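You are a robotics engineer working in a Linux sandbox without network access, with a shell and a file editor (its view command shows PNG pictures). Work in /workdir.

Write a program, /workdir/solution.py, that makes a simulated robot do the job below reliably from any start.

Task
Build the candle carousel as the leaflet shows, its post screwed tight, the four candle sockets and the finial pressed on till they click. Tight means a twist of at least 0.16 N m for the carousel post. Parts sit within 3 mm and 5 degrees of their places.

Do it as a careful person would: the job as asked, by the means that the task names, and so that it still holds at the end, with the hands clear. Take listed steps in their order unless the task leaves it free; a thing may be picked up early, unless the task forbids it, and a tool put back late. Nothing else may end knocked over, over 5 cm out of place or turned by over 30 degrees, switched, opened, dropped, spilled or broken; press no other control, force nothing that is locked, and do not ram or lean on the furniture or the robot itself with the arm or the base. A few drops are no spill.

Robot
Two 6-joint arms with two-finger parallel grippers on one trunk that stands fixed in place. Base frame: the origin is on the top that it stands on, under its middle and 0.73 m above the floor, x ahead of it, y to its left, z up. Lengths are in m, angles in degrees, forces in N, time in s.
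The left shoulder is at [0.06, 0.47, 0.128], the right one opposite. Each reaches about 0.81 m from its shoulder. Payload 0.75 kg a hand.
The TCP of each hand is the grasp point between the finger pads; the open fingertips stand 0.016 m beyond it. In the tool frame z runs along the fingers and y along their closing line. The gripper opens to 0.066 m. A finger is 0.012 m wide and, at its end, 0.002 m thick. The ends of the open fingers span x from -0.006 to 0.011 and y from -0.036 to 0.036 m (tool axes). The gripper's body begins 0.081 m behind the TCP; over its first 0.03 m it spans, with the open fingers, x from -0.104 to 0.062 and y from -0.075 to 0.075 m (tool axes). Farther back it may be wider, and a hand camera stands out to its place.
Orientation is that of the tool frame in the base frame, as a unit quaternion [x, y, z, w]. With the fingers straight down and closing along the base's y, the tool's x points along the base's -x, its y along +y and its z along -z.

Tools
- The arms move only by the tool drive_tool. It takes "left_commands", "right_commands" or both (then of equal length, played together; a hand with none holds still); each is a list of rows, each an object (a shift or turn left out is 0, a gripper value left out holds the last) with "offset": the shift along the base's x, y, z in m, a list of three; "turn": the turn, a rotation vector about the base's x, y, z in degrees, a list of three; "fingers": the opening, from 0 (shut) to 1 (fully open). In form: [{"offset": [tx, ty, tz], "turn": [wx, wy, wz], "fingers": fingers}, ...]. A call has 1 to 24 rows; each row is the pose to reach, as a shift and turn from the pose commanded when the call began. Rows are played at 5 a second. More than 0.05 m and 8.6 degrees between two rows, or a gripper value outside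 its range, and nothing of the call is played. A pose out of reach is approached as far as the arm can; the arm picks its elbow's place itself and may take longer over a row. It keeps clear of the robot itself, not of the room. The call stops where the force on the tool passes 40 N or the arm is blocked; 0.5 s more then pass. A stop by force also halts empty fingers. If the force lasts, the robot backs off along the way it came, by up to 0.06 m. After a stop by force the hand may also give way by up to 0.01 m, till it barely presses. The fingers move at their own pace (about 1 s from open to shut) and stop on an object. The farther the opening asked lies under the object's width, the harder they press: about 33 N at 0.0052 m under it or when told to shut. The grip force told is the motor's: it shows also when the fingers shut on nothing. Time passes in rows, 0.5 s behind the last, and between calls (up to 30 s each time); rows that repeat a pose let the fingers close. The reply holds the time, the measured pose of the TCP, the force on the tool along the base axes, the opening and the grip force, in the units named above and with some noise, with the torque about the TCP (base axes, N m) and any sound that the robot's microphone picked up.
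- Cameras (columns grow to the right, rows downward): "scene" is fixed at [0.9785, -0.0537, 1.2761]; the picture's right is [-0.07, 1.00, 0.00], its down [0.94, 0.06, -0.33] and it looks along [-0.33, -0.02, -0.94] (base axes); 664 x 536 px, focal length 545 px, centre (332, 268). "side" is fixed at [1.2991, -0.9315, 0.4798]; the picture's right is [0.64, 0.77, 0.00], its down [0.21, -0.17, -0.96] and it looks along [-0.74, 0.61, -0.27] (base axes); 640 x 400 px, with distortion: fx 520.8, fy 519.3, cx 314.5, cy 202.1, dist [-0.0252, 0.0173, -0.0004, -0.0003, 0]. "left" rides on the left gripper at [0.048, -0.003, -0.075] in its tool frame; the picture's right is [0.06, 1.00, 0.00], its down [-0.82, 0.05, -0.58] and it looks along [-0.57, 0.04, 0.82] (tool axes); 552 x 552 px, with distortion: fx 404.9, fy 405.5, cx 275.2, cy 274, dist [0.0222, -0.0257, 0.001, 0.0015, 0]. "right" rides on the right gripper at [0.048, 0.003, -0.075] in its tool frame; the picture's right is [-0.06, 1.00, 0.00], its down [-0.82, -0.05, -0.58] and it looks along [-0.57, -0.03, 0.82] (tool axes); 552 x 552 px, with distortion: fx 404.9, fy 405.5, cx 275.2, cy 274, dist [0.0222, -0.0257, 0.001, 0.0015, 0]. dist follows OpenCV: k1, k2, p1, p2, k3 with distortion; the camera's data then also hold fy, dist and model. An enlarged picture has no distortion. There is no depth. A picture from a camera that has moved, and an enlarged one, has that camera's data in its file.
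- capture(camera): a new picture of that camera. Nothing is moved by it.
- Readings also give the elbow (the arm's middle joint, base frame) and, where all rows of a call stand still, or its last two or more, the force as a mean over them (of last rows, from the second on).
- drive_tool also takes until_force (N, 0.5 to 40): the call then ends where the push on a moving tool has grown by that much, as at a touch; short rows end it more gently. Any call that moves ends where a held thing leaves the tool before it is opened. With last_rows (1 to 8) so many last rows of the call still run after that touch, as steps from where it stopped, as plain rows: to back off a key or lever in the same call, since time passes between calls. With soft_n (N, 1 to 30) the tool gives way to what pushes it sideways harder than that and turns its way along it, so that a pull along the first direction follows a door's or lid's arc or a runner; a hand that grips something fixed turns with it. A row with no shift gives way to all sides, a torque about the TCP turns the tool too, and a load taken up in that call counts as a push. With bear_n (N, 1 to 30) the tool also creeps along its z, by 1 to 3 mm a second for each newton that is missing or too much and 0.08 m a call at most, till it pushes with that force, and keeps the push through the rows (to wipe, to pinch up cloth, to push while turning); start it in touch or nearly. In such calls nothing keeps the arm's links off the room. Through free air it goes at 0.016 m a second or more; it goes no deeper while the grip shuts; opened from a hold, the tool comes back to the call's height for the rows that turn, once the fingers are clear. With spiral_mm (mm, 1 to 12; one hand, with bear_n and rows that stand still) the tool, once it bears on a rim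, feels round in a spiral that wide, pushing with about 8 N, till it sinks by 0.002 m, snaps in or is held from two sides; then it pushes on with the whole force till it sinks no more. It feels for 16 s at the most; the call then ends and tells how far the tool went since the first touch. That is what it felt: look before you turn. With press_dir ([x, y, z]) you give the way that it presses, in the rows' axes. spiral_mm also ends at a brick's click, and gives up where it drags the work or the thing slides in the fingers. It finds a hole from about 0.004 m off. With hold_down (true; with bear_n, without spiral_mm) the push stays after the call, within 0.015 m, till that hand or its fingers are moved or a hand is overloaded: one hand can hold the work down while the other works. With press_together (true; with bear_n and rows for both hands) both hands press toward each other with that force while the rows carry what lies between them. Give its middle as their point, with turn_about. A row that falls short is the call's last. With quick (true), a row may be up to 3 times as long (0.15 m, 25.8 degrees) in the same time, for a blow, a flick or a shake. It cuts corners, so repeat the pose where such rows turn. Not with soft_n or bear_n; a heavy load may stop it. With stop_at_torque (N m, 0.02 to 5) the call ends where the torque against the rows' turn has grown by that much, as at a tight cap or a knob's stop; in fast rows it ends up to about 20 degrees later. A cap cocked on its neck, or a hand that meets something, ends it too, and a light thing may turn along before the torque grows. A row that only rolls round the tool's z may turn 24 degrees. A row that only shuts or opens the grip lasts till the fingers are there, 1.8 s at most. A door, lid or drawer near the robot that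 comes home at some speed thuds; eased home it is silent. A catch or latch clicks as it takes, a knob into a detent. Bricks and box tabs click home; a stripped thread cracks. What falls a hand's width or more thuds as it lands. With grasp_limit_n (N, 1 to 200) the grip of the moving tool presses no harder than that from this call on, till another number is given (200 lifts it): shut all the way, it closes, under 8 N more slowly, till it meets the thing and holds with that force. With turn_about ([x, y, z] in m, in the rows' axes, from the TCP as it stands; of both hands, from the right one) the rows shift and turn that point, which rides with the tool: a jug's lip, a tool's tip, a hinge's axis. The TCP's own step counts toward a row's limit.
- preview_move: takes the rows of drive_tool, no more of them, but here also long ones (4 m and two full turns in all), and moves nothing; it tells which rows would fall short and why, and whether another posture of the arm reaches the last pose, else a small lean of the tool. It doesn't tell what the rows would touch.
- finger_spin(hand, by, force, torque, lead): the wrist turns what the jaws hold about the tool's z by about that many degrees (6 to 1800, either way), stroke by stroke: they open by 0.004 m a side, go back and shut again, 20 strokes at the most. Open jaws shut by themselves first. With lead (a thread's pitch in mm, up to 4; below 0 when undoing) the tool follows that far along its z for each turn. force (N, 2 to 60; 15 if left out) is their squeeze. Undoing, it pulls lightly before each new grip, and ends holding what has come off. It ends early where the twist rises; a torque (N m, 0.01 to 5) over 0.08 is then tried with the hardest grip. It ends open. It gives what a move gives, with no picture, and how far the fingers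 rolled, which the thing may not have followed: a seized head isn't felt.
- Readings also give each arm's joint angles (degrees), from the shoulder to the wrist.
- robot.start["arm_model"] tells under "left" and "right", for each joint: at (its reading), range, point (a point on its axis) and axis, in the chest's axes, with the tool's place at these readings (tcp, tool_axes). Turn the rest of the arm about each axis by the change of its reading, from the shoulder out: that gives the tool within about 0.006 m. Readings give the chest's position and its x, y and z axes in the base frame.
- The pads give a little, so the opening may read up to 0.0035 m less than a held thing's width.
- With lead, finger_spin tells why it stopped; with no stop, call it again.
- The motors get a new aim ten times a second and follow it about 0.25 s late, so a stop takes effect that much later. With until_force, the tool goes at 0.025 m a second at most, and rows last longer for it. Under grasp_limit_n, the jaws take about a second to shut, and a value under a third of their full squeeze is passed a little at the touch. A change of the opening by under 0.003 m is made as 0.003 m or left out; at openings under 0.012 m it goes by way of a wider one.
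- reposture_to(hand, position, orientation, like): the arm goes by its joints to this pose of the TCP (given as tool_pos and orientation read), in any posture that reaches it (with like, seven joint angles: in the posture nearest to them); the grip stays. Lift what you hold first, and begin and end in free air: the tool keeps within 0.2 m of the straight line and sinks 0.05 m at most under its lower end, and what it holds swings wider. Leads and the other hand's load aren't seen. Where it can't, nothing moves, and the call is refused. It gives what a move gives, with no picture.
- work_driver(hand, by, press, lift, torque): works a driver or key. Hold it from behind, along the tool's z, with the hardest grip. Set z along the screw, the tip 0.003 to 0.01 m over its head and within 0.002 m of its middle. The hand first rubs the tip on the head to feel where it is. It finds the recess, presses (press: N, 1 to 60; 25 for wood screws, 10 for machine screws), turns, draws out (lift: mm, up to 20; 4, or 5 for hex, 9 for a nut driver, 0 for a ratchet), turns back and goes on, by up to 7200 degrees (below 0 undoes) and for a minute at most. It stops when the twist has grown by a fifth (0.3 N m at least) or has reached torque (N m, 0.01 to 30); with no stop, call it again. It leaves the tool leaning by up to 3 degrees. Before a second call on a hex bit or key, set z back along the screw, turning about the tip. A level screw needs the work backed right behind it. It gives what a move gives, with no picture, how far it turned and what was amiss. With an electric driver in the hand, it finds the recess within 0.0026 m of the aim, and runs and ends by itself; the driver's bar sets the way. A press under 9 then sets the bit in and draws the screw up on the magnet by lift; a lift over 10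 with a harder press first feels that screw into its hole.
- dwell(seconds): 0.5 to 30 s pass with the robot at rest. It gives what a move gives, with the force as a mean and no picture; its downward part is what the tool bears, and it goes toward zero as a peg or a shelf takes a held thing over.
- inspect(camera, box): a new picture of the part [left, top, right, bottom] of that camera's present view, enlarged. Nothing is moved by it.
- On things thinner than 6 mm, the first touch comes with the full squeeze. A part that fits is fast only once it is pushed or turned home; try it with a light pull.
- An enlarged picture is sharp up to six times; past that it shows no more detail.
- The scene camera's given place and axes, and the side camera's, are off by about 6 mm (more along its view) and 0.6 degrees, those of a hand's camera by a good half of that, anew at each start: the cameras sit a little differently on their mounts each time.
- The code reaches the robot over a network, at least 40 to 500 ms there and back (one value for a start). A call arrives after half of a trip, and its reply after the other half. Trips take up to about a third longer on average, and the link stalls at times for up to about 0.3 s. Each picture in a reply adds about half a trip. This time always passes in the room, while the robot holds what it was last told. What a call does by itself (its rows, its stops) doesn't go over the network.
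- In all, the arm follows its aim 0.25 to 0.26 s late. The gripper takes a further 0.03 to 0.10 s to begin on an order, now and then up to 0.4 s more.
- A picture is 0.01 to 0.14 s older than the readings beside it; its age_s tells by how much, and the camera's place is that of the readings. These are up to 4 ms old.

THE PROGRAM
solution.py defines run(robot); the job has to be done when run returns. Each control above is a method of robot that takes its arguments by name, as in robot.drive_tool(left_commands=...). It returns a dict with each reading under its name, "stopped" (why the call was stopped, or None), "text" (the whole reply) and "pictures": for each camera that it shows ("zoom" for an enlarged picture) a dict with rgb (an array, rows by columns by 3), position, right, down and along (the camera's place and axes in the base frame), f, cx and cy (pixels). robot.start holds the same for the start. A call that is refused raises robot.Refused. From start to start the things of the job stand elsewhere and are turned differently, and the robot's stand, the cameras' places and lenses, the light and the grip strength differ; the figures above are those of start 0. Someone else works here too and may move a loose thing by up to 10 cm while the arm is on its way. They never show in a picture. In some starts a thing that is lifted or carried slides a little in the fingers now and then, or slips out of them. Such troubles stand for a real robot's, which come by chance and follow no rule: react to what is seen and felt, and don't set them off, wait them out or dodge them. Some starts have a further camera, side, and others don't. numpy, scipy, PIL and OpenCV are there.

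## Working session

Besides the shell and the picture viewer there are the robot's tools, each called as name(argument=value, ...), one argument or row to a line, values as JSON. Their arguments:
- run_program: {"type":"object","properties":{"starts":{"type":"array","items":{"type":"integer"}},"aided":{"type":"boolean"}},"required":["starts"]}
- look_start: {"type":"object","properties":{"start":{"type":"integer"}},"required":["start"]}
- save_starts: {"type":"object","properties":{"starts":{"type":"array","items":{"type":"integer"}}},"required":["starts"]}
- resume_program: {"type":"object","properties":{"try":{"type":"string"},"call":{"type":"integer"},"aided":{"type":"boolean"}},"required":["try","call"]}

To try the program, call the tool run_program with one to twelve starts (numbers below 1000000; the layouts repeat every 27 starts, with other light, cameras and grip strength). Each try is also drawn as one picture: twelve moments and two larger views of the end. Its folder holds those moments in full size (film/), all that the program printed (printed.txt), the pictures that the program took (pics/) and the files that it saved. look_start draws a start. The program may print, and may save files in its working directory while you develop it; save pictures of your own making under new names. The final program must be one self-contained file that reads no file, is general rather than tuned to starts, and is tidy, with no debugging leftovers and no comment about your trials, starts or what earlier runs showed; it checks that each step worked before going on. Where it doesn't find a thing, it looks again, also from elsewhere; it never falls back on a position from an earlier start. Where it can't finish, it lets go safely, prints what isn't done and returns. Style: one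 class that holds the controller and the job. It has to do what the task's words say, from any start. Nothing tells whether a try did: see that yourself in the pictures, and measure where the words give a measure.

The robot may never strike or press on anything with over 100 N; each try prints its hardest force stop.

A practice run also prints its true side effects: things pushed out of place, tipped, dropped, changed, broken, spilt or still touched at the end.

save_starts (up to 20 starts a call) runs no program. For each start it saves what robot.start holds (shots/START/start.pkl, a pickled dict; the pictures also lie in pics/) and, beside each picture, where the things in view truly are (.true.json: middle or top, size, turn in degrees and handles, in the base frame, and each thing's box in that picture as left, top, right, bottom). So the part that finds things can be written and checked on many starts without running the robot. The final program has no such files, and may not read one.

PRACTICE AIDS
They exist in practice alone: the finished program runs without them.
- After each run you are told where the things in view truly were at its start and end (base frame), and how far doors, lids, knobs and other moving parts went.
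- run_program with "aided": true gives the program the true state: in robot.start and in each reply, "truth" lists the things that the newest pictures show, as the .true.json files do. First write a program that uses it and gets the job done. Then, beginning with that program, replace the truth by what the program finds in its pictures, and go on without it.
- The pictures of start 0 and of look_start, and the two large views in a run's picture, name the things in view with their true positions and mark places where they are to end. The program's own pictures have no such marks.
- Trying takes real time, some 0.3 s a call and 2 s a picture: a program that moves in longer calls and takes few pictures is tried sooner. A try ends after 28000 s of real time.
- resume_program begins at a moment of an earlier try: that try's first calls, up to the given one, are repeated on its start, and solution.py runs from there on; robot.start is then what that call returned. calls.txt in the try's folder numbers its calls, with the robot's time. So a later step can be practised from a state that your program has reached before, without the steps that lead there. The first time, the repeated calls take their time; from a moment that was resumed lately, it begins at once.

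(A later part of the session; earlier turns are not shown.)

```bash
cd /workdir/dev; cat p3.py p4.py
```

```text
# ---------------------------------------------------------------------------- pictures

def camera_pose(picture):
    u, _, v = np.linalg.svd(np.array([picture["right"], picture["down"], picture["along"]]).T)
    return frame(u @ v, picture["position"])


def make_view(picture, pose):
    """A picture without distortion, with its lens and the pose of its camera."""
    lens = np.array([[picture["f"], 0, picture["cx"] - 0.5],
                     [0, picture.get("fy", picture["f"]), picture["cy"] - 0.5], [0, 0, 1]])
    rgb = np.ascontiguousarray(picture["rgb"])
    if "dist" in picture:
        rgb = cv2.undistort(rgb, lens, np.array(picture["dist"], float))
    return Record(image=cv2.GaussianBlur(rgb.astype(np.float32), (0, 0), 0.8), lens=lens, pose=pose,
                  hands=[], doubt=FIXED, edge_maps=None)


def project(view, points):
    local = apply(inverse(view.pose), points)
    return local[..., :2] / local[..., 2:] * np.diag(view.lens)[:2] + view.lens[:2, 2]


def back_project(view, pixels, height):
    """The points at a height that show at some pixels."""
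    flat = (np.asarray(pixels, float) - view.lens[:2, 2]) / np.diag(view.lens)[:2]
    rays = flat @ view.pose[:3, :2].T + view.pose[:3, 2]
    return view.pose[:3, 3] + rays * (height - view.pose[2, 3]) / rays[..., 2:]


def in_picture(view, points, border=4):
    pixels = project(view, points)
    inside = ((pixels > border) & (pixels < np.array(view.image.shape[1::-1]) - 1 - border)).all(-1)
    return inside & (apply(inverse(view.pose), points)[..., 2] > 0.02)


def pixels_per_metre(view, point):
    return view.lens[0, 0] / norm(point - view.pose[:3, 3])


def contour(view, body, others=()):
    """The edge points of a body that a view should show, with their normals in the picture."""
    eye = view.pose[:3, 3]
    scale = pixels_per_metre(view, body.pose[:3, 3])
    step = 4 / scale
    found = [edges(solid, apply(inverse(body.pose), eye), step) for solid in body.shape.solids]
    points, tangents, normals, rim = (np.concatenate(column) for column in zip(*found))
    points, tangents, normals = apply(body.pose, points), tangents @ body.pose[:3, :3].T, normals @ body.pose[:3, :3].T
    keep = np.flatnonzero(in_picture(view, points))
    keep = keep[visible(points[keep] + normals[keep] * 0.12 * MM, eye, [body, *others, *view.hands])]
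    points, pixels = points[keep], project(view, points[keep])
    along = project(view, points + tangents[keep] * 0.1 * MM) - pixels
    length = norm(along, axis=1) + 1e-12
    weights = np.clip(length / (0.1 * MM * scale), 0, 1) * np.where(rim[keep], 1, 0.6)
    return Record(points=points, pixels=pixels, across=along[:, ::-1] * [-1, 1] / length[:, None],
                  weights=weights, scale=scale)


def seek_edges(view, outline, reach):
    """For each contour point, how many pixels across it the nearest clear edge lies, and how clear it is."""
    stride = max(1.0, reach / 12)
    steps = np.arange(-int(reach / stride) - 3, int(reach / stride) + 4) * stride
    image = view.image if stride < 1.5 else cv2.GaussianBlur(view.image, (0, 0), stride * 0.6)
    lines = outline.pixels[:, None] + outline.across[:, None] * steps[:, None]
    profiles = 0
    for aside in np.array([-1.5, 0, 1.5]) * stride:
        places = (lines + (outline.across[:, ::-1] * [-aside, aside])[:, None]).astype(np.float32)
        profiles = profiles + cv2.remap(image, places, None, cv2.INTER_LINEAR, borderMode=cv2.BORDER_REPLICATE) / 3
    slopes = norm(profiles[:, 2:] - profiles[:, :-2], axis=2)
    middle = slopes[:, 1:-1]
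    peaks = (middle >= slopes[:, :-2]) & (middle > slopes[:, 2:])
    strength = peaks * np.clip((middle - 4) / 16, 0, 1) * np.sqrt(middle / slopes.max(1, keepdims=True).clip(1))
    best = (strength * np.exp(-0.5 * (steps[2:-2] / (0.6 * reach)) ** 2)).argmax(1)
    row = np.arange(len(best))
    before, at, after = (slopes[row, best + k] for k in range(3))
    fine = 0.5 * (before - after) / np.minimum(before - 2 * at + after, -1e-6)
    return steps[best + 2] + stride * np.clip(fine, -1, 1), strength[row, best]


def best_shift(view, outline, reach):
    """The shift of up to reach pixels that lays a contour on edges of its own directions, and its score."""
    directions = 8
    if view.edge_maps is None:
        image = cv2.GaussianBlur(view.image, (0, 0), 1.0)
        dx, dy = cv2.Sobel(image, -1, 1, 0) / 4, cv2.Sobel(image, -1, 0, 1) / 4
        xx, xy, yy = (dx * dx).sum(2), (dx * dy).sum(2), (dy * dy).sum(2)
        strength, angle = np.clip((np.sqrt(xx + yy) - 2.5) / 14, 0, 1), 0.5 * np.arctan2(2 * xy, xx - yy)
        view.edge_maps = [cv2.GaussianBlur(strength * np.cos(angle - k * np.pi / directions) ** 8, (0, 0), 1.5)
                          for k in range(directions)]
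    reach = int(reach) + 1
    size = 2 * reach + 1
    maps = [np.pad(edge_map, reach) for edge_map in view.edge_maps]
    bins = np.round(bearing(outline.across.T) / np.pi * directions).astype(int) % directions
    scores = np.zeros((size, size), np.float32)
    for (x, y), k, weight in zip(np.round(outline.pixels).astype(int), bins, outline.weights.astype(np.float32)):
        scores += weight * maps[k][y:y + size, x:x + size]
    _, score, _, place = cv2.minMaxLoc(scores)
    return np.array(place, float) - reach, score / outline.weights.sum()


def doubt(level, height, tilt, turn):
    """How far a pose may be off: millimetres sideways and in height, degrees in tilt and turn."""
    return np.array([level * MM, level * MM, height * MM, tilt * DEG, tilt * DEG, turn * DEG])


FIXED = doubt(1e-3, 1e-3, 1e-4, 1e-4)


def fit(views, bodies, others=(), search=0.0, reaches=(2.0, 1.2, 0.7, 0.4, 0.25, 0.25)):
    """Moves bodies and cameras, as far as their doubts allow, till the contours lie on the pictures' edges.

    With search, each contour is first shifted as a whole by up to that many metres.  Each body is
    told its match, the share of its contours that found an edge, and the covariance of its pose.
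    """
    things = [*bodies, *views]
    starts = [thing.pose for thing in things]
    stiffness = np.concatenate([thing.doubt for thing in things]) ** -2.0
    for reach in ([None] if search else []) + list(reaches):
        rows = []
        for (i, body), (j, view) in itertools.product(enumerate(bodies), enumerate(views, len(bodies))):
            outline = contour(view, body, [other for other in (*bodies, *others) if other is not body])
            if outline.weights.sum() < 8:
                continue
            pixels = max(2.0, (reach or 1.0) * MM * outline.scale)
            if reach:
                offsets, clear = seek_edges(view, outline, pixels)
            else:
                shift, score = best_shift(view, outline, search * outline.scale)
                offsets, clear = outline.across @ shift, score ** 2
            local = apply(inverse(view.pose), outline.points)
            pull = outline.across * np.diag(view.lens)[:2] / local[:, 2:]
            pull = np.c_[pull, -(pull * local[:, :2]).sum(1) / local[:, 2]] @ view.pose[:3, :3].T
            slopes = np.zeros((len(pull), len(stiffness)))
            slopes[:, 6 * i:6 * i + 6] = np.c_[pull, np.cross(outline.points - body.pose[:3, 3], pull)]
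            slopes[:, 6 * j:6 * j + 6] = -np.c_[pull, np.cross(outline.points - view.pose[:3, 3], pull)]
            spread = np.full(len(pull), max(0.5, pixels / 4))
            rows.append((slopes, offsets, outline.weights, clear + 0 * spread, spread, np.full(len(pull), i)))
        for body in bodies:
            body.match, body.covariance = 0.0, np.diag(body.doubt ** 2)
        if not rows:
            return
        slopes, offsets, weights, clear, spread, owners = (np.concatenate(column) for column in zip(*rows))
        strain = np.concatenate([difference(thing.pose, start) for thing, start in zip(things, starts)])
        change = np.zeros(len(stiffness))
        for step in range(6):
            misfit = (offsets - slopes @ change) / spread if reach or step else 0
            trust = weights * clear / (1 + misfit ** 2) / (2 * spread) ** 2
            covariance = np.linalg.inv(slopes.T @ (slopes * trust[:, None]) + np.diag(stiffness))
            change = covariance @ (slopes.T @ (trust * offsets) - stiffness * strain)
        for thing, part in zip(things, change.reshape(-1, 6)):
            thing.pose = nudged(thing.pose, part)
    found = (clear > 0.05) & (np.abs(offsets - slopes @ change) < 2 * spread)
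    for i, body in enumerate(bodies):
        body.match = weights[(owners == i) & found].sum() / (weights[owners == i].sum() + 1)
        body.covariance = covariance[6 * i:6 * i + 6, 6 * i:6 * i + 6]


# ---------------------------------------------------------------------------- finding things

CELL = 2 * MM
MAP_CORNER, MAP_SIZE = np.array([0.0, -0.8]), (500, 800)
BOARD = 10 * MM
RESTING = doubt(4, 0.3, 0.3, 15)


def make_body(shape, pose):
    return Record(shape=shape, pose=pose, doubt=RESTING, match=0.0)


def standing(body):
    return body.pose[2, 2] > np.cos(20 * DEG)


def resting_pose(shape, place, turn, lying=False):
    """The pose of a part that stands or lies with its middle over a place on a flat top."""
    rotation = about_z(turn) @ about_y(shape.tilt if lying else 0)
    middle = rotation[:, 2] * shape.cloud[:, 2].max() / 2
    return frame(rotation, place - np.r_[middle[:2], (shape.cloud @ rotation[2]).min()])


def middle_of(body):
    return apply(body.pose, UP * body.shape.cloud[:, 2].max() / 2)


def cells(points):
    index = ((np.asarray(points)[..., :2] - MAP_CORNER) / CELL).astype(int)
    return index[..., 0].clip(0, MAP_SIZE[0] - 1), index[..., 1].clip(0, MAP_SIZE[1] - 1)


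def cell_places(rows, columns, height):
    return np.stack([MAP_CORNER[0] + (rows + 0.5) * CELL, MAP_CORNER[1] + (columns + 0.5) * CELL,
                     np.full(np.shape(rows), height)], -1)


def colours(view):
    """Masks of the colours that matter, after balancing the picture on the green of the table."""
    red, green, blue = cv2.split(view.image)
    table = (green > 1.06 * red) & (green > 1.06 * blue) & (green > 1.15 * np.minimum(red, blue))
    gain = np.array([110, 140, 108]) / np.median(view.image[table], 0) if table.mean() > 0.02 else 1
    hue, depth, light = cv2.split(cv2.cvtColor((view.image * gain / 255).astype(np.float32), cv2.COLOR_RGB2HSV))
    pale = (light > 0.64) & ~table
    return {"table": table,
            "board": (hue > 20) & (hue < 36) & (depth > 0.33) & (depth < 0.64) & (light > 0.25) & (light < 0.6),
            "wood": pale & (hue > 28) & (hue < 95) & (depth > 0.14) & (depth < 0.56),
            "white": pale & (depth < 0.14),
            "brass": (hue > 29) & (hue < 62) & (depth > 0.66) & (light > 0.15),
            "red": ((hue < 20) | (hue > 340)) & (depth > 0.5) & (light > 0.25),
            "blue": (hue > 190) & (hue < 245) & (depth > 0.33) & (light > 0.15)}


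def patches(mask, least):
    """The connected patches of a mask with at least so many pixels, as (x, y) lists, largest first."""
    _, labels, stats, _ = cv2.connectedComponentsWithStats(mask.astype(np.uint8))
    areas = stats[1:, cv2.CC_STAT_AREA]
    return [np.argwhere(labels == k + 1)[:, ::-1].astype(np.int32) for k in np.argsort(-areas) if areas[k] >= least]


def stencil(view, pose, solids):
    """The silhouette of some solids as a small mask, and the pixel of its top left corner."""
    pieces = [project(view, apply(pose, piece)).clip(-2000, 3000) for solid in solids for piece in solid.pieces]
    corner = np.floor(np.vstack(pieces).min(0)).astype(int) - 4
    mask = np.zeros(np.ceil(np.vstack(pieces).max(0) - corner).astype(int)[::-1] + 5, np.uint8)
    for piece in pieces:
        cv2.fillConvexPoly(mask, cv2.convexHull(np.round((piece - corner) * 16).astype(np.int32)), 1, shift=4)
    return mask, corner


def cover(view, bodies):
    """The pixels that show some bodies."""
    covered = np.zeros(view.image.shape[:2], np.uint8)
    for body in bodies:
        if in_picture(view, apply(body.pose, body.shape.cloud[::7]), 0).any():
            mask, corner = stencil(view, body.pose, body.shape.solids)
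            covered |= cv2.warpAffine(mask, np.c_[np.eye(2), corner], covered.shape[::-1], flags=cv2.INTER_NEAREST)
    return cv2.dilate(covered, np.ones((5, 5))) > 0


def match_colour(view, evidence, shape, pose, reach):
    """Slides a part's silhouette over the evidence for its colour; gives gain, share and the shifted pose."""
    mask, corner = stencil(view, pose, shape.solids if shape is WHEEL else shape.solids[:1])
    template = 1.5 * mask - 0.5 * cv2.dilate(mask, np.ones((5, 5)))
    window = cv2.warpAffine(evidence, np.c_[np.eye(2), reach - corner], tuple(np.add(mask.shape[::-1], 2 * reach)),
                            flags=cv2.INTER_NEAREST)
    _, gain, _, place = cv2.minMaxLoc(cv2.matchTemplate(window, template.astype(np.float32), cv2.TM_CCORR))
    middle = middle_of(Record(shape=shape, pose=pose))
    moved = back_project(view, project(view, middle) + place - reach, middle[2])
    return gain, gain / template.clip(0).sum(), shifted(pose, moved - middle)


def find_turn(view, group, others, span, step=2.5 * DEG):
    """Turns a group of bodies about the first one's axis, within a span, to where it best fits the picture."""
    hub = group[0].pose
    local = [inverse(hub) @ body.pose for body in group]
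    best = (-1.0, [body.pose for body in group])
    for turn in sorted(np.arange(-span / 2, span / 2, step), key=abs):
        for body, pose in zip(group, local):
            body.pose = hub @ frame(about_z(turn)) @ pose
        outlines = [contour(view, body, others) for body in group]
        score = sum((best_shift(view, line, 0)[1] - 0.2) * line.weights.sum() for line in outlines if len(line.points))
        best = max(best, (score, [body.pose for body in group]), key=lambda entry: entry[0])
    for body, pose in zip(group, best[1]):
        body.pose = pose


def settle_on(view, body, ground):
    """Slides a body along its line of sight till it rests on the ground."""
    middle = middle_of(body)
    rise = ground.height[cells(middle)] - apply(body.pose, body.shape.cloud)[:, 2].min()
    body.pose = shifted(body.pose, back_project(view, project(view, middle), middle[2] + rise) - middle)


def explain(view, patch, evidence, shapes, ground, known):
    """The body that best explains a patch of colour, or None."""
    pixel = patch.mean(0)
    place = back_project(view, pixel, BOARD)
    if not ground.near_table[cells(place)]:
        return None
    area = len(patch) / pixels_per_metre(view, place) ** 2
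    guesses = []
    for shape in shapes:
        if area < 0.2 * shape.area:
            continue
        attitudes = [(turn, False) for turn in (np.arange(0, 45, 5) * DEG if shape is WHEEL else [0])]
        attitudes += [(turn, True) for turn in np.arange(0, 360, 8 if shape is POST else 20) * DEG if shape.tilt]
        for turn, lying in attitudes:
            body = make_body(shape, resting_pose(shape, place, turn, lying))
            middle = middle_of(body)
            body.pose = shifted(body.pose, back_project(view, pixel, middle[2]) - middle)
            body.gain, body.share, body.pose = match_colour(view, evidence, shape, body.pose,
                                                            int(np.ptp(patch, axis=0).max() / 2) + 2)
            if body.share > 0.35:
                guesses.append(body)
    guesses.sort(key=lambda guess: -guess.gain)
    guesses = [body for body in guesses[:5] if body.gain > 0.75 * guesses[0].gain]
    for body in guesses:
        settle_on(view, body, ground)
        fit([view], [body], known, reaches=(3, 2, 1.2))
        if body.shape in (BASE, TURNTABLE):
            find_turn(view, [body], known, body.shape.period)
            fit([view], [body], known, reaches=(2, 1.2))
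        body.gain, body.share, _ = match_colour(view, evidence, body.shape, body.pose, 1)
    return max((body for body in guesses if body.match > 0.4 and body.share > 0.4),
               key=lambda body: body.gain * body.match, default=None)


def evidence_for(masks, colour, covered):
    """Per pixel: 1 for the colour, less than 0 against it, 0 where something else is known to be."""
    against = np.where(masks["table"] | masks["board"], -1.0, -0.3)
    return (np.where(masks[colour], 1.0, against) * ~covered).astype(np.float32)


def spot(view, shapes, ground, known):
    """The bodies of some shapes that a view shows apart from the known ones."""
    masks, found = colours(view), []
    covered = cover(view, [*known, *view.hands])
    inner = np.array(view.image.shape[1::-1]) - 2
    for colour in ("wood", "white", "red", "blue", "brass"):
        wanted = [shape for shape in shapes if shape.colour == colour]
        if not wanted:
            continue
        least = 0.2 * min(shape.area for shape in wanted) * (view.lens[0, 0] / view.pose[2, 3]) ** 2
        closed = cv2.morphologyEx(masks[colour].astype(np.uint8), cv2.MORPH_CLOSE, np.ones((3, 3))) > 0
        queue = patches(closed & ~covered, least)
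        while queue:
            patch = queue.pop(0)
            patch = patch[~covered[patch[:, 1], patch[:, 0]]]
            if len(patch) < least or patch.min() < 2 or (patch.max(0) >= inner).any():
                continue
            body = explain(view, patch, evidence_for(masks, colour, covered), wanted, ground, [*known, *found])
            if body:
                found.append(body)
                covered |= cover(view, [body])
                queue.append(patch)
    return found


def map_ground(view):
    """The table and the boards on it as a height map, from a view of the whole."""
    masks = colours(view)
    rows, columns = np.indices(MAP_SIZE)

    def from_above(colour, height, grain):
        pixels = project(view, cell_places(rows, columns, height)).astype(np.float32)
        seen = cv2.remap(masks[colour].astype(np.float32), pixels, None, cv2.INTER_LINEAR) > 0.5
        return cv2.morphologyEx(seen.astype(np.uint8), cv2.MORPH_OPEN, np.ones((grain, grain)))

    green = patches(from_above("table", 0.0, 5), 0.02 / CELL ** 2)
    if not green:
        raise Setback("the table is not in sight")
    table, boards = np.zeros(MAP_SIZE, np.uint8), np.zeros(MAP_SIZE, np.uint8)
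    cv2.fillConvexPoly(table, cv2.convexHull(np.vstack(green)), 1)
    for patch in patches(from_above("board", BOARD, 3) & cv2.erode(table, np.ones((5, 5))), 0.015 / CELL ** 2):
        cv2.fillConvexPoly(boards, np.round(cv2.boxPoints(cv2.minAreaRect(patch))).astype(np.int32), 1)
    rim = np.nonzero(boards - cv2.erode(boards, np.ones((3, 3))))
    return Record(height=boards * BOARD, rim=cell_places(*rim, BOARD - 3 * MM)[::2],
                  near_table=cv2.dilate(table, np.ones((25, 25))) > 0,
                  flat=(cv2.erode(table - boards * table, np.ones((25, 25))) | cv2.erode(boards, np.ones((25, 25)))) > 0)


def obstacle(name, points, pose, step):
    solid = block(np.array(points) / MM)
    return make_body(Record(name=name, solids=[solid], cloud=surface(solid, step)), pose)


def find_leaflet(view, ground):
    """The leaflet on its stand as an obstacle, found by its lower edge; none if it is not there."""
    for patch in patches(colours(view)["white"], 500):
        corners = back_project(view, cv2.approxPolyDP(cv2.convexHull(patch), 3, True)[:, 0], 0.0)
        start, end = max(zip(corners, np.roll(corners, -1, 0)),
                         key=lambda edge: abs(edge[1][1] - edge[0][1]) * (edge[0][0] + edge[1][0]))
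        width = norm(end - start)
        if width > 0.2 and ground.near_table[cells((start + end) / 2)]:
            side = [(0.002, 0.0), (-0.155, 0.255), (-0.16, 0.252), (-0.003, 0.0)]
            points = [(x, y, z) for x, z in side for y in (-width / 2, width / 2)]
            turn = bearing((end - start) * np.sign(end[1] - start[1])) - np.pi / 2
            return [obstacle("leaflet", points, frame(about_z(turn), (start + end) / 2), 8 * MM)]
    return []


def find_rack(candles):
    """The rack as an obstacle, known by the row of candles that stands in it."""
    feet = [candle.pose[:3, 3] for candle in candles if standing(candle)]
    feet = [foot for foot in feet if any(0.03 < norm(foot - other) < 0.055 for other in feet)]
    if not feet:
        return []
    start, end = max(itertools.combinations(feet, 2), key=lambda pair: norm(pair[1] - pair[0]))
    points = box((-0.02, norm(end - start) + 0.02), (-0.015, 0.015), (0.0, 0.016))
    return [obstacle("rack", points, frame(about_z(bearing(end - start)), start), 4 * MM)]
```

```bash
cd /workdir/dev; cat p5.py p6.py
```

```text
# ---------------------------------------------------------------------------- planning

FAR = 0.04
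STAND_OFF = 0.05
LIFT = 0.03
GAPE = 9 * MM
REGRASP = 3.0


def make_room(bodies, ground):
    """What an arm has to keep clear of."""
    points = np.vstack([ground.rim, *(apply(body.pose, body.shape.cloud) for body in bodies)])
    points = points[points[:, 2] > 2 * MM]
    return Record(bodies=bodies, points=points, squares=(points ** 2).sum(1), ground=ground)


def slack(room, bodies, least=FAR):
    """How much more room than they need some bodies have, up to a limit."""
    for body in bodies:
        for solid in body.shape.blocks:
            corners, centre = apply(body.pose, solid.vertices), apply(body.pose, solid.centre)
            reach = solid.radius + max(least, 0) + body.shape.margin
            near = room.points[room.squares - room.points @ (2 * centre) < reach ** 2 - centre @ centre]
            gap = (corners[:, 2] - room.ground.height[cells(corners)]).min() + 1.5 * MM
            if len(near):
                normals = body.pose[:3, :3] @ solid.planes[:, :3].T
                gap = min(gap, (normals.T @ near.T + (solid.planes[:, 3] - body.pose[:3, 3] @ normals)[:, None]).max(0).min())
            least = min(least, gap - body.shape.margin)
    return least


def awkwardness(joints):
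    """A cost for a posture: the elbow and the wrist should be bent, and the forearm not twisted."""
    _, _, elbow, twist, wrist, roll = joints / DEG
    return (max(0, 55 - elbow) / 20) ** 2 + (max(0, 32 - wrist) / 16) ** 2 + (twist / 70) ** 2 + (roll / 160) ** 2


def grasp(height, lean):
    """The pose of the tool on a part, with the pads at a height and the fingers leaning off the part's axis."""
    axes = pointing(0, lean)
    return frame(axes, UP * height - axes @ PAD)


def squared(pose):
    """The pose turned about its z axis till its y axis is level."""
    axis = pose[:3, 2]
    return frame(about_z(bearing(axis)) @ about_y(angle_between(axis, UP)), pose[:3, 3])


def backed_off(tool, distance):
    return shifted(tool, -distance * tool[:3, 2])


def best_hold(side, grip, body, rise, room, skews=(0,)):
    """The best way for an arm to have a grip on a body, to come and go, and to raise it; None if there is none."""
    pose, ways, best = squared(body.pose), [], None
    upright = abs(pose[2, 2]) > np.cos(30 * DEG)
    grip = frame(about_z(np.pi / 2 - bearing(grip[:3, 1]))) @ grip
    for turn, skew in itertools.product(*((range(0, 360, 12), [0]) if upright else ((0, -10, 10, 180, 170, 190), skews))):
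        tool = pose @ frame(about_z(turn * DEG)) @ grip
        tool = nudged(tool @ frame(position=PAD), [0, 0, 0, 0, 0, skew * DEG]) @ frame(position=-PAD)
        joints = backward(side, tool) if tool[2, 2] < -np.cos(67 * DEG) else None
        if joints is not None:
            ways.append((awkwardness(joints) + 2 * (1 + tool[2, 2]) ** 2 + 20 * tool[2, 1] ** 2 + abs(skew) / 4, tool, joints))
    for cost, tool, joints in sorted(ways, key=lambda way: way[0]):
        if best and cost > best.cost:
            break
        others = [backed_off(tool, STAND_OFF), backed_off(tool, STAND_OFF / 3), shifted(tool, UP * rise)]
        postures = [joints] + [backward(side, other) for other in others]
        least = 4 * MM if all(posture is not None for posture in postures) else 0
        for posture in postures:
            if least > 0:
                least = slack(room, limbs(side, posture, body.shape.grip[1] + GAPE), least)
        if least > 0:
            cost += ((4 * MM - least) / (3 * MM)) ** 2 + awkwardness(postures[-1]) / 3
            if not best or cost < best.cost:
                best = Record(side=side, grip=grip, tool=tool, joints=joints, cost=cost, slack=least)
    return best


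def all_holds(body, rise, room, choices=None, skews=(0,)):
    """The best hold on a body for each arm and lean that has one."""
    choices = itertools.product(SHOULDERS, range(-175, 180, 5)) if choices is None else choices
    found = {(side, lean): best_hold(side, grasp(body.shape.grip[0], lean * DEG), body, rise, room, skews) for side, lean in choices}
    return {choice: hold for choice, hold in found.items() if hold}


def best_carry(here, there):
    """The cheapest pair of holds with the same arm and lean, as (cost, first hold, second hold)."""
    pairs = [(here[choice].cost + there[choice].cost + (choice[1] < 10), here[choice], there[choice])
             for choice in here if choice in there]
    return min(pairs, key=lambda pair: pair[0], default=(np.inf, None, None))


def best_sweep(hub, grips, opening, room, enough):
    """The arm, grip and angles for the widest easy swing of the hand round the axis of a hub."""
    sweeps = []
    for side, grip in itertools.product(SHOULDERS, grips):
        run = []
        for angle in bearing(SHOULDERS[side] - hub[:3, 3]) + np.arange(-180, 362, 3) * DEG:
            tool = hub @ frame(about_z(angle)) @ grip
            joints, before = backward(side, tool), backward(side, backed_off(tool, 0.02))
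            if (joints is not None and before is not None and awkwardness(joints) < 2.5
                    and (not run or np.abs(joints - run[-1][1]).max() < 15 * DEG)
                    and slack(room, limbs(side, joints, opening), 2 * MM) > 0):
                run.append((angle, joints))
                continue
            while len(run) > 1 and run[-1][0] - run[0][0] > enough:
                run.pop(0 if awkwardness(run[0][1]) > awkwardness(run[-1][1]) else -1)
            if len(run) > 3:
                merit = (run[-1][0] - run[0][0]) / enough - 0.1 * np.mean([awkwardness(joints) for _, joints in run])
                sweeps.append(Record(side=side, grip=grip, start=run[-1][0], end=run[0][0], merit=merit))
            run = []
    return max(sweeps, key=lambda sweep: sweep.merit, default=None)


def lifted(side, joints, height):
    """The posture with the tool raised to a height, drawn in toward the shoulder as far as needed."""
    tool = forward(side, joints)
    for pull in np.arange(0, 0.25, 0.01):
        posture = backward(side, shifted(tool, polar(-pull, joints[0], max(0, height - tool[2, 3]))), 3 * DEG)
        if posture is not None:
            return posture
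    return joints


def straight(side, start, end):
    """Postures that take the tool along a straight line."""
    change = difference(end, start)
    count = int(max(norm(change[:3]) / 0.01, norm(change[3:]) / (4 * DEG))) + 1
    postures = [backward(side, nudged(start, change * (k + 1) / count), 9 * DEG) for k in range(count)]
    if any(posture is None for posture in postures):
        raise Setback("a place is out of reach")
    return postures


def spaced(side, route, pace, turn=5 * DEG):
    """Postures along a route, evenly spaced so that no step of the tool is longer than a pace or a turn."""
    fine = np.vstack([np.linspace(a, b, int(np.abs(b - a).max() / (3 * DEG)) + 1, endpoint=False)
                      for a, b in zip(route, route[1:])] + [route[-1]])
    poses = [forward(side, joints) for joints in fine]
    steps = [difference(b, a) for a, b in zip(poses, poses[1:])]
    marks = np.cumsum([0] + [max(norm(step[:3]) / pace, norm(step[3:]) / turn, 1e-9) for step in steps])
    return np.array([np.interp(np.linspace(0, marks[-1], int(marks[-1]) + 2), marks, column) for column in fine.T]).T


def find_route(side, start, end, slack_at, wanted):
    """The lowest way from one posture to another that keeps the wanted distance from things."""
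    best = (-np.inf, None)
    ends = [(forward(side, joints)[:3, 3], slack_at(joints)) for joints in (start, end)]
    for height in (0.0, 0.12, 0.16, 0.2, 0.24, 0.28, 0.33, 0.38):
        route = [start, lifted(side, start, height), lifted(side, end, height), end]
        spare = FAR
        for joints in spaced(side, route, 0.015):
            place = forward(side, joints)[:3, 3]
            needed = min(wanted, *(free - 1 * MM + 0.1 * norm(place - point) for point, free in ends))
            free = slack_at(joints)
            spare = min(spare, free - needed if free > min(0, needed) else free - wanted - FAR)
            if spare < best[0]:
                break
        best = max(best, (spare, route), key=lambda entry: entry[0])
        if spare >= 0:
            break
    if best[0] < -wanted - FAR:
        raise Setback("there is no free way for the arm")
    return best[1][1:]


def find_spots(ground, room):
    """Free places to set a part down: some between the arms and some near each of them."""
    places = cell_places(*np.nonzero(ground.flat[::8, ::8]), 0.0) * 8 - np.r_[7 * MAP_CORNER + 3.5 * CELL, 0]
    places[:, 2] = ground.height[cells(places)]
    above = room.points[room.points[:, 2] > ground.height[cells(room.points)] + 3 * MM]
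    free = cKDTree(above[:, :2]).query(places[:, :2])[0]
    reach = np.array([norm(places[:, :2] - shoulder[:2], axis=1) for shoulder in SHOULDERS.values()])
    spots = []
    for count, remoteness in ((4, reach.max(0)), (2, abs(reach[0] - 0.42)), (2, abs(reach[1] - 0.42))):
        cost = np.where((free > 0.03) & (places[:, 0] > 0.3), remoteness - 3 * np.minimum(free, 0.06), np.inf)
        for _ in range(count):
            if np.isfinite(cost.min()):
                spots.append(places[cost.argmin()])
                cost[norm(places - spots[-1], axis=1) < 0.06] = np.inf
    return spots


def plan_carry(part, seats, room):
    """The first hold and the goal (a seat or a resting place) of the cheapest way to get a part seated."""
    here = all_holds(part, LIFT, room, skews=(0, -15, 15, -30, 30))
    options, stations = [], []
    for seat in seats:
        cost, first, _ = best_carry(here, seat.holds)
        options.append((cost, first, seat))
    for lying in (False, True)[:1 + bool(part.shape.tilt)]:
        if not here or min(option[0] for option in options) < REGRASP * (1 + lying):
            break
        rest = make_room([body for body in room.bodies if body is not part], room.ground)
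        for place, turn in itertools.product(find_spots(room.ground, rest), range(0, 360, 60) if lying else [0]):
            stop = Record(shape=part.shape, pose=resting_pose(part.shape, place, turn * DEG, lying), host=None, depth=0.0)
            if slack(rest, [make_body(part.shape, shifted(stop.pose, UP * 0.01))]) > 4 * MM:
                stop.holds = all_holds(stop, LIFT, rest, {choice for holds in (here, *(s.holds for s in seats)) for choice in holds})
                stop.ahead = min(best_carry(stop.holds, seat.holds)[0] for seat in seats) + REGRASP
                stations.append(stop)
        for stop in stations:
            ahead = min(stop.ahead, *(best_carry(stop.holds, other.holds)[0] + REGRASP + other.ahead for other in stations))
            cost, first, _ = best_carry(here, stop.holds)
            options.append((cost + ahead, first, stop))
    return min(options, key=lambda option: option[0])


# ---------------------------------------------------------------------------- calibration

def calibration_postures(side, target, slack_at, count=9):
    """Safe postures whose pictures of a target tell the most about an arm, in a short order."""
    sight, random, choices = unit(np.array([-0.42, 0.0, 0.91])), np.random.default_rng(0), []
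    for azimuth, lean, roll, distance in random.uniform((-80, -15, -100, 0.24), (80, 75, 100, 0.42), (3000, 4)):
        axes = pointing(bearing(target - SHOULDERS[side]) + azimuth * DEG, lean * DEG, roll * DEG)
        tool = frame(axes, target - axes @ (sight * distance + (0.048, 0, -0.075)))
        joints = backward(side, tool)
        if len(choices) < 150 and joints is not None and awkwardness(joints) < 2 and tool[2, 3] > 0.15 and slack_at(joints) > 0.055:
            slopes = np.c_[jacobian(side, joints) * 3 * DEG, np.vstack([axes, 0 * axes]) * 4 * MM]
            slopes[:3] += np.cross(slopes[3:].T, target - tool[:3, 3]).T
            choices.append((joints, np.c_[slopes / doubt(0.7, 0.7, 0.3, 0.3)[:, None], 15 * np.eye(6)[:, [0, 1, 5]]]))
    known, chosen = np.eye(12), []
    for _ in range(min(count, len(choices))):
        k = np.argmax([np.linalg.slogdet(known + slopes.T @ slopes)[1] for _, slopes in choices])
        joints, slopes = choices.pop(k)
        known += slopes.T @ slopes
        chosen.append(joints)
    ordered = [chosen.pop(np.argmax([forward(side, joints)[2, 3] for joints in chosen]))]
    while chosen:
        ordered.append(chosen.pop(np.argmin(norm(np.array(chosen) - ordered[-1], axis=1))))
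    return ordered


def sight_base(view, pose, others, search):
    """Where a view sees the base, in the camera's axes, and the weights of that; None if it does not."""
    body = make_body(BASE, pose)
    body.doubt = doubt(30, 30, 6, 6)
    if search:
        fit([view], [body], others, search, reaches=(14, 9, 6, 4, 2.5, 1.5))
        find_turn(view, [body], others, 30 * DEG, 1 * DEG)
    fit([view], [body], others, reaches=(2.5, 1.5, 1, 0.6, 0.4))
    if body.match < 0.5:
        return None
    covariance = body.covariance + np.diag(doubt(0.4, 0.4, 0.15, 0.15) ** 2)
    return Record(seen=inverse(view.pose) @ body.pose, weights=np.linalg.cholesky(np.linalg.inv(covariance)).T)


def solve_calibration(samples, base, eye):
    """Joint offsets, camera mounts, the scene camera and the base that best explain sightings of the base."""
    spread = np.r_[np.tile(np.r_[np.full(6, 3 * DEG), doubt(4, 4, 0.4, 0.4)], 2), doubt(6, 10, 0.6, 0.6), doubt(50, 0.01, 0.01, 20)]

    def unpack(unknowns):
        *arms, scene, place = (unknowns * spread).reshape(6, 6)
        return dict(zip(SHOULDERS, (arms[:2], arms[2:]))), nudged(eye, scene), nudged(base, place)

    def misfit(unknowns):
        arms, scene, place = unpack(unknowns)
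        rows = [unknowns]
        for sample in samples:
            camera = scene
            if sample.side:
                offsets, mount = arms[sample.side]
                camera = forward(sample.side, sample.reading + offsets) @ nudged(sample.mount, mount)
            errors = sample.weights @ difference(camera @ sample.seen, place)
            rows.append(errors / (1 + errors @ errors / 40) ** 0.25)
        return np.concatenate(rows)

    return unpack(least_squares(misfit, np.zeros(36), method="lm", ftol=1e-5).x)
```

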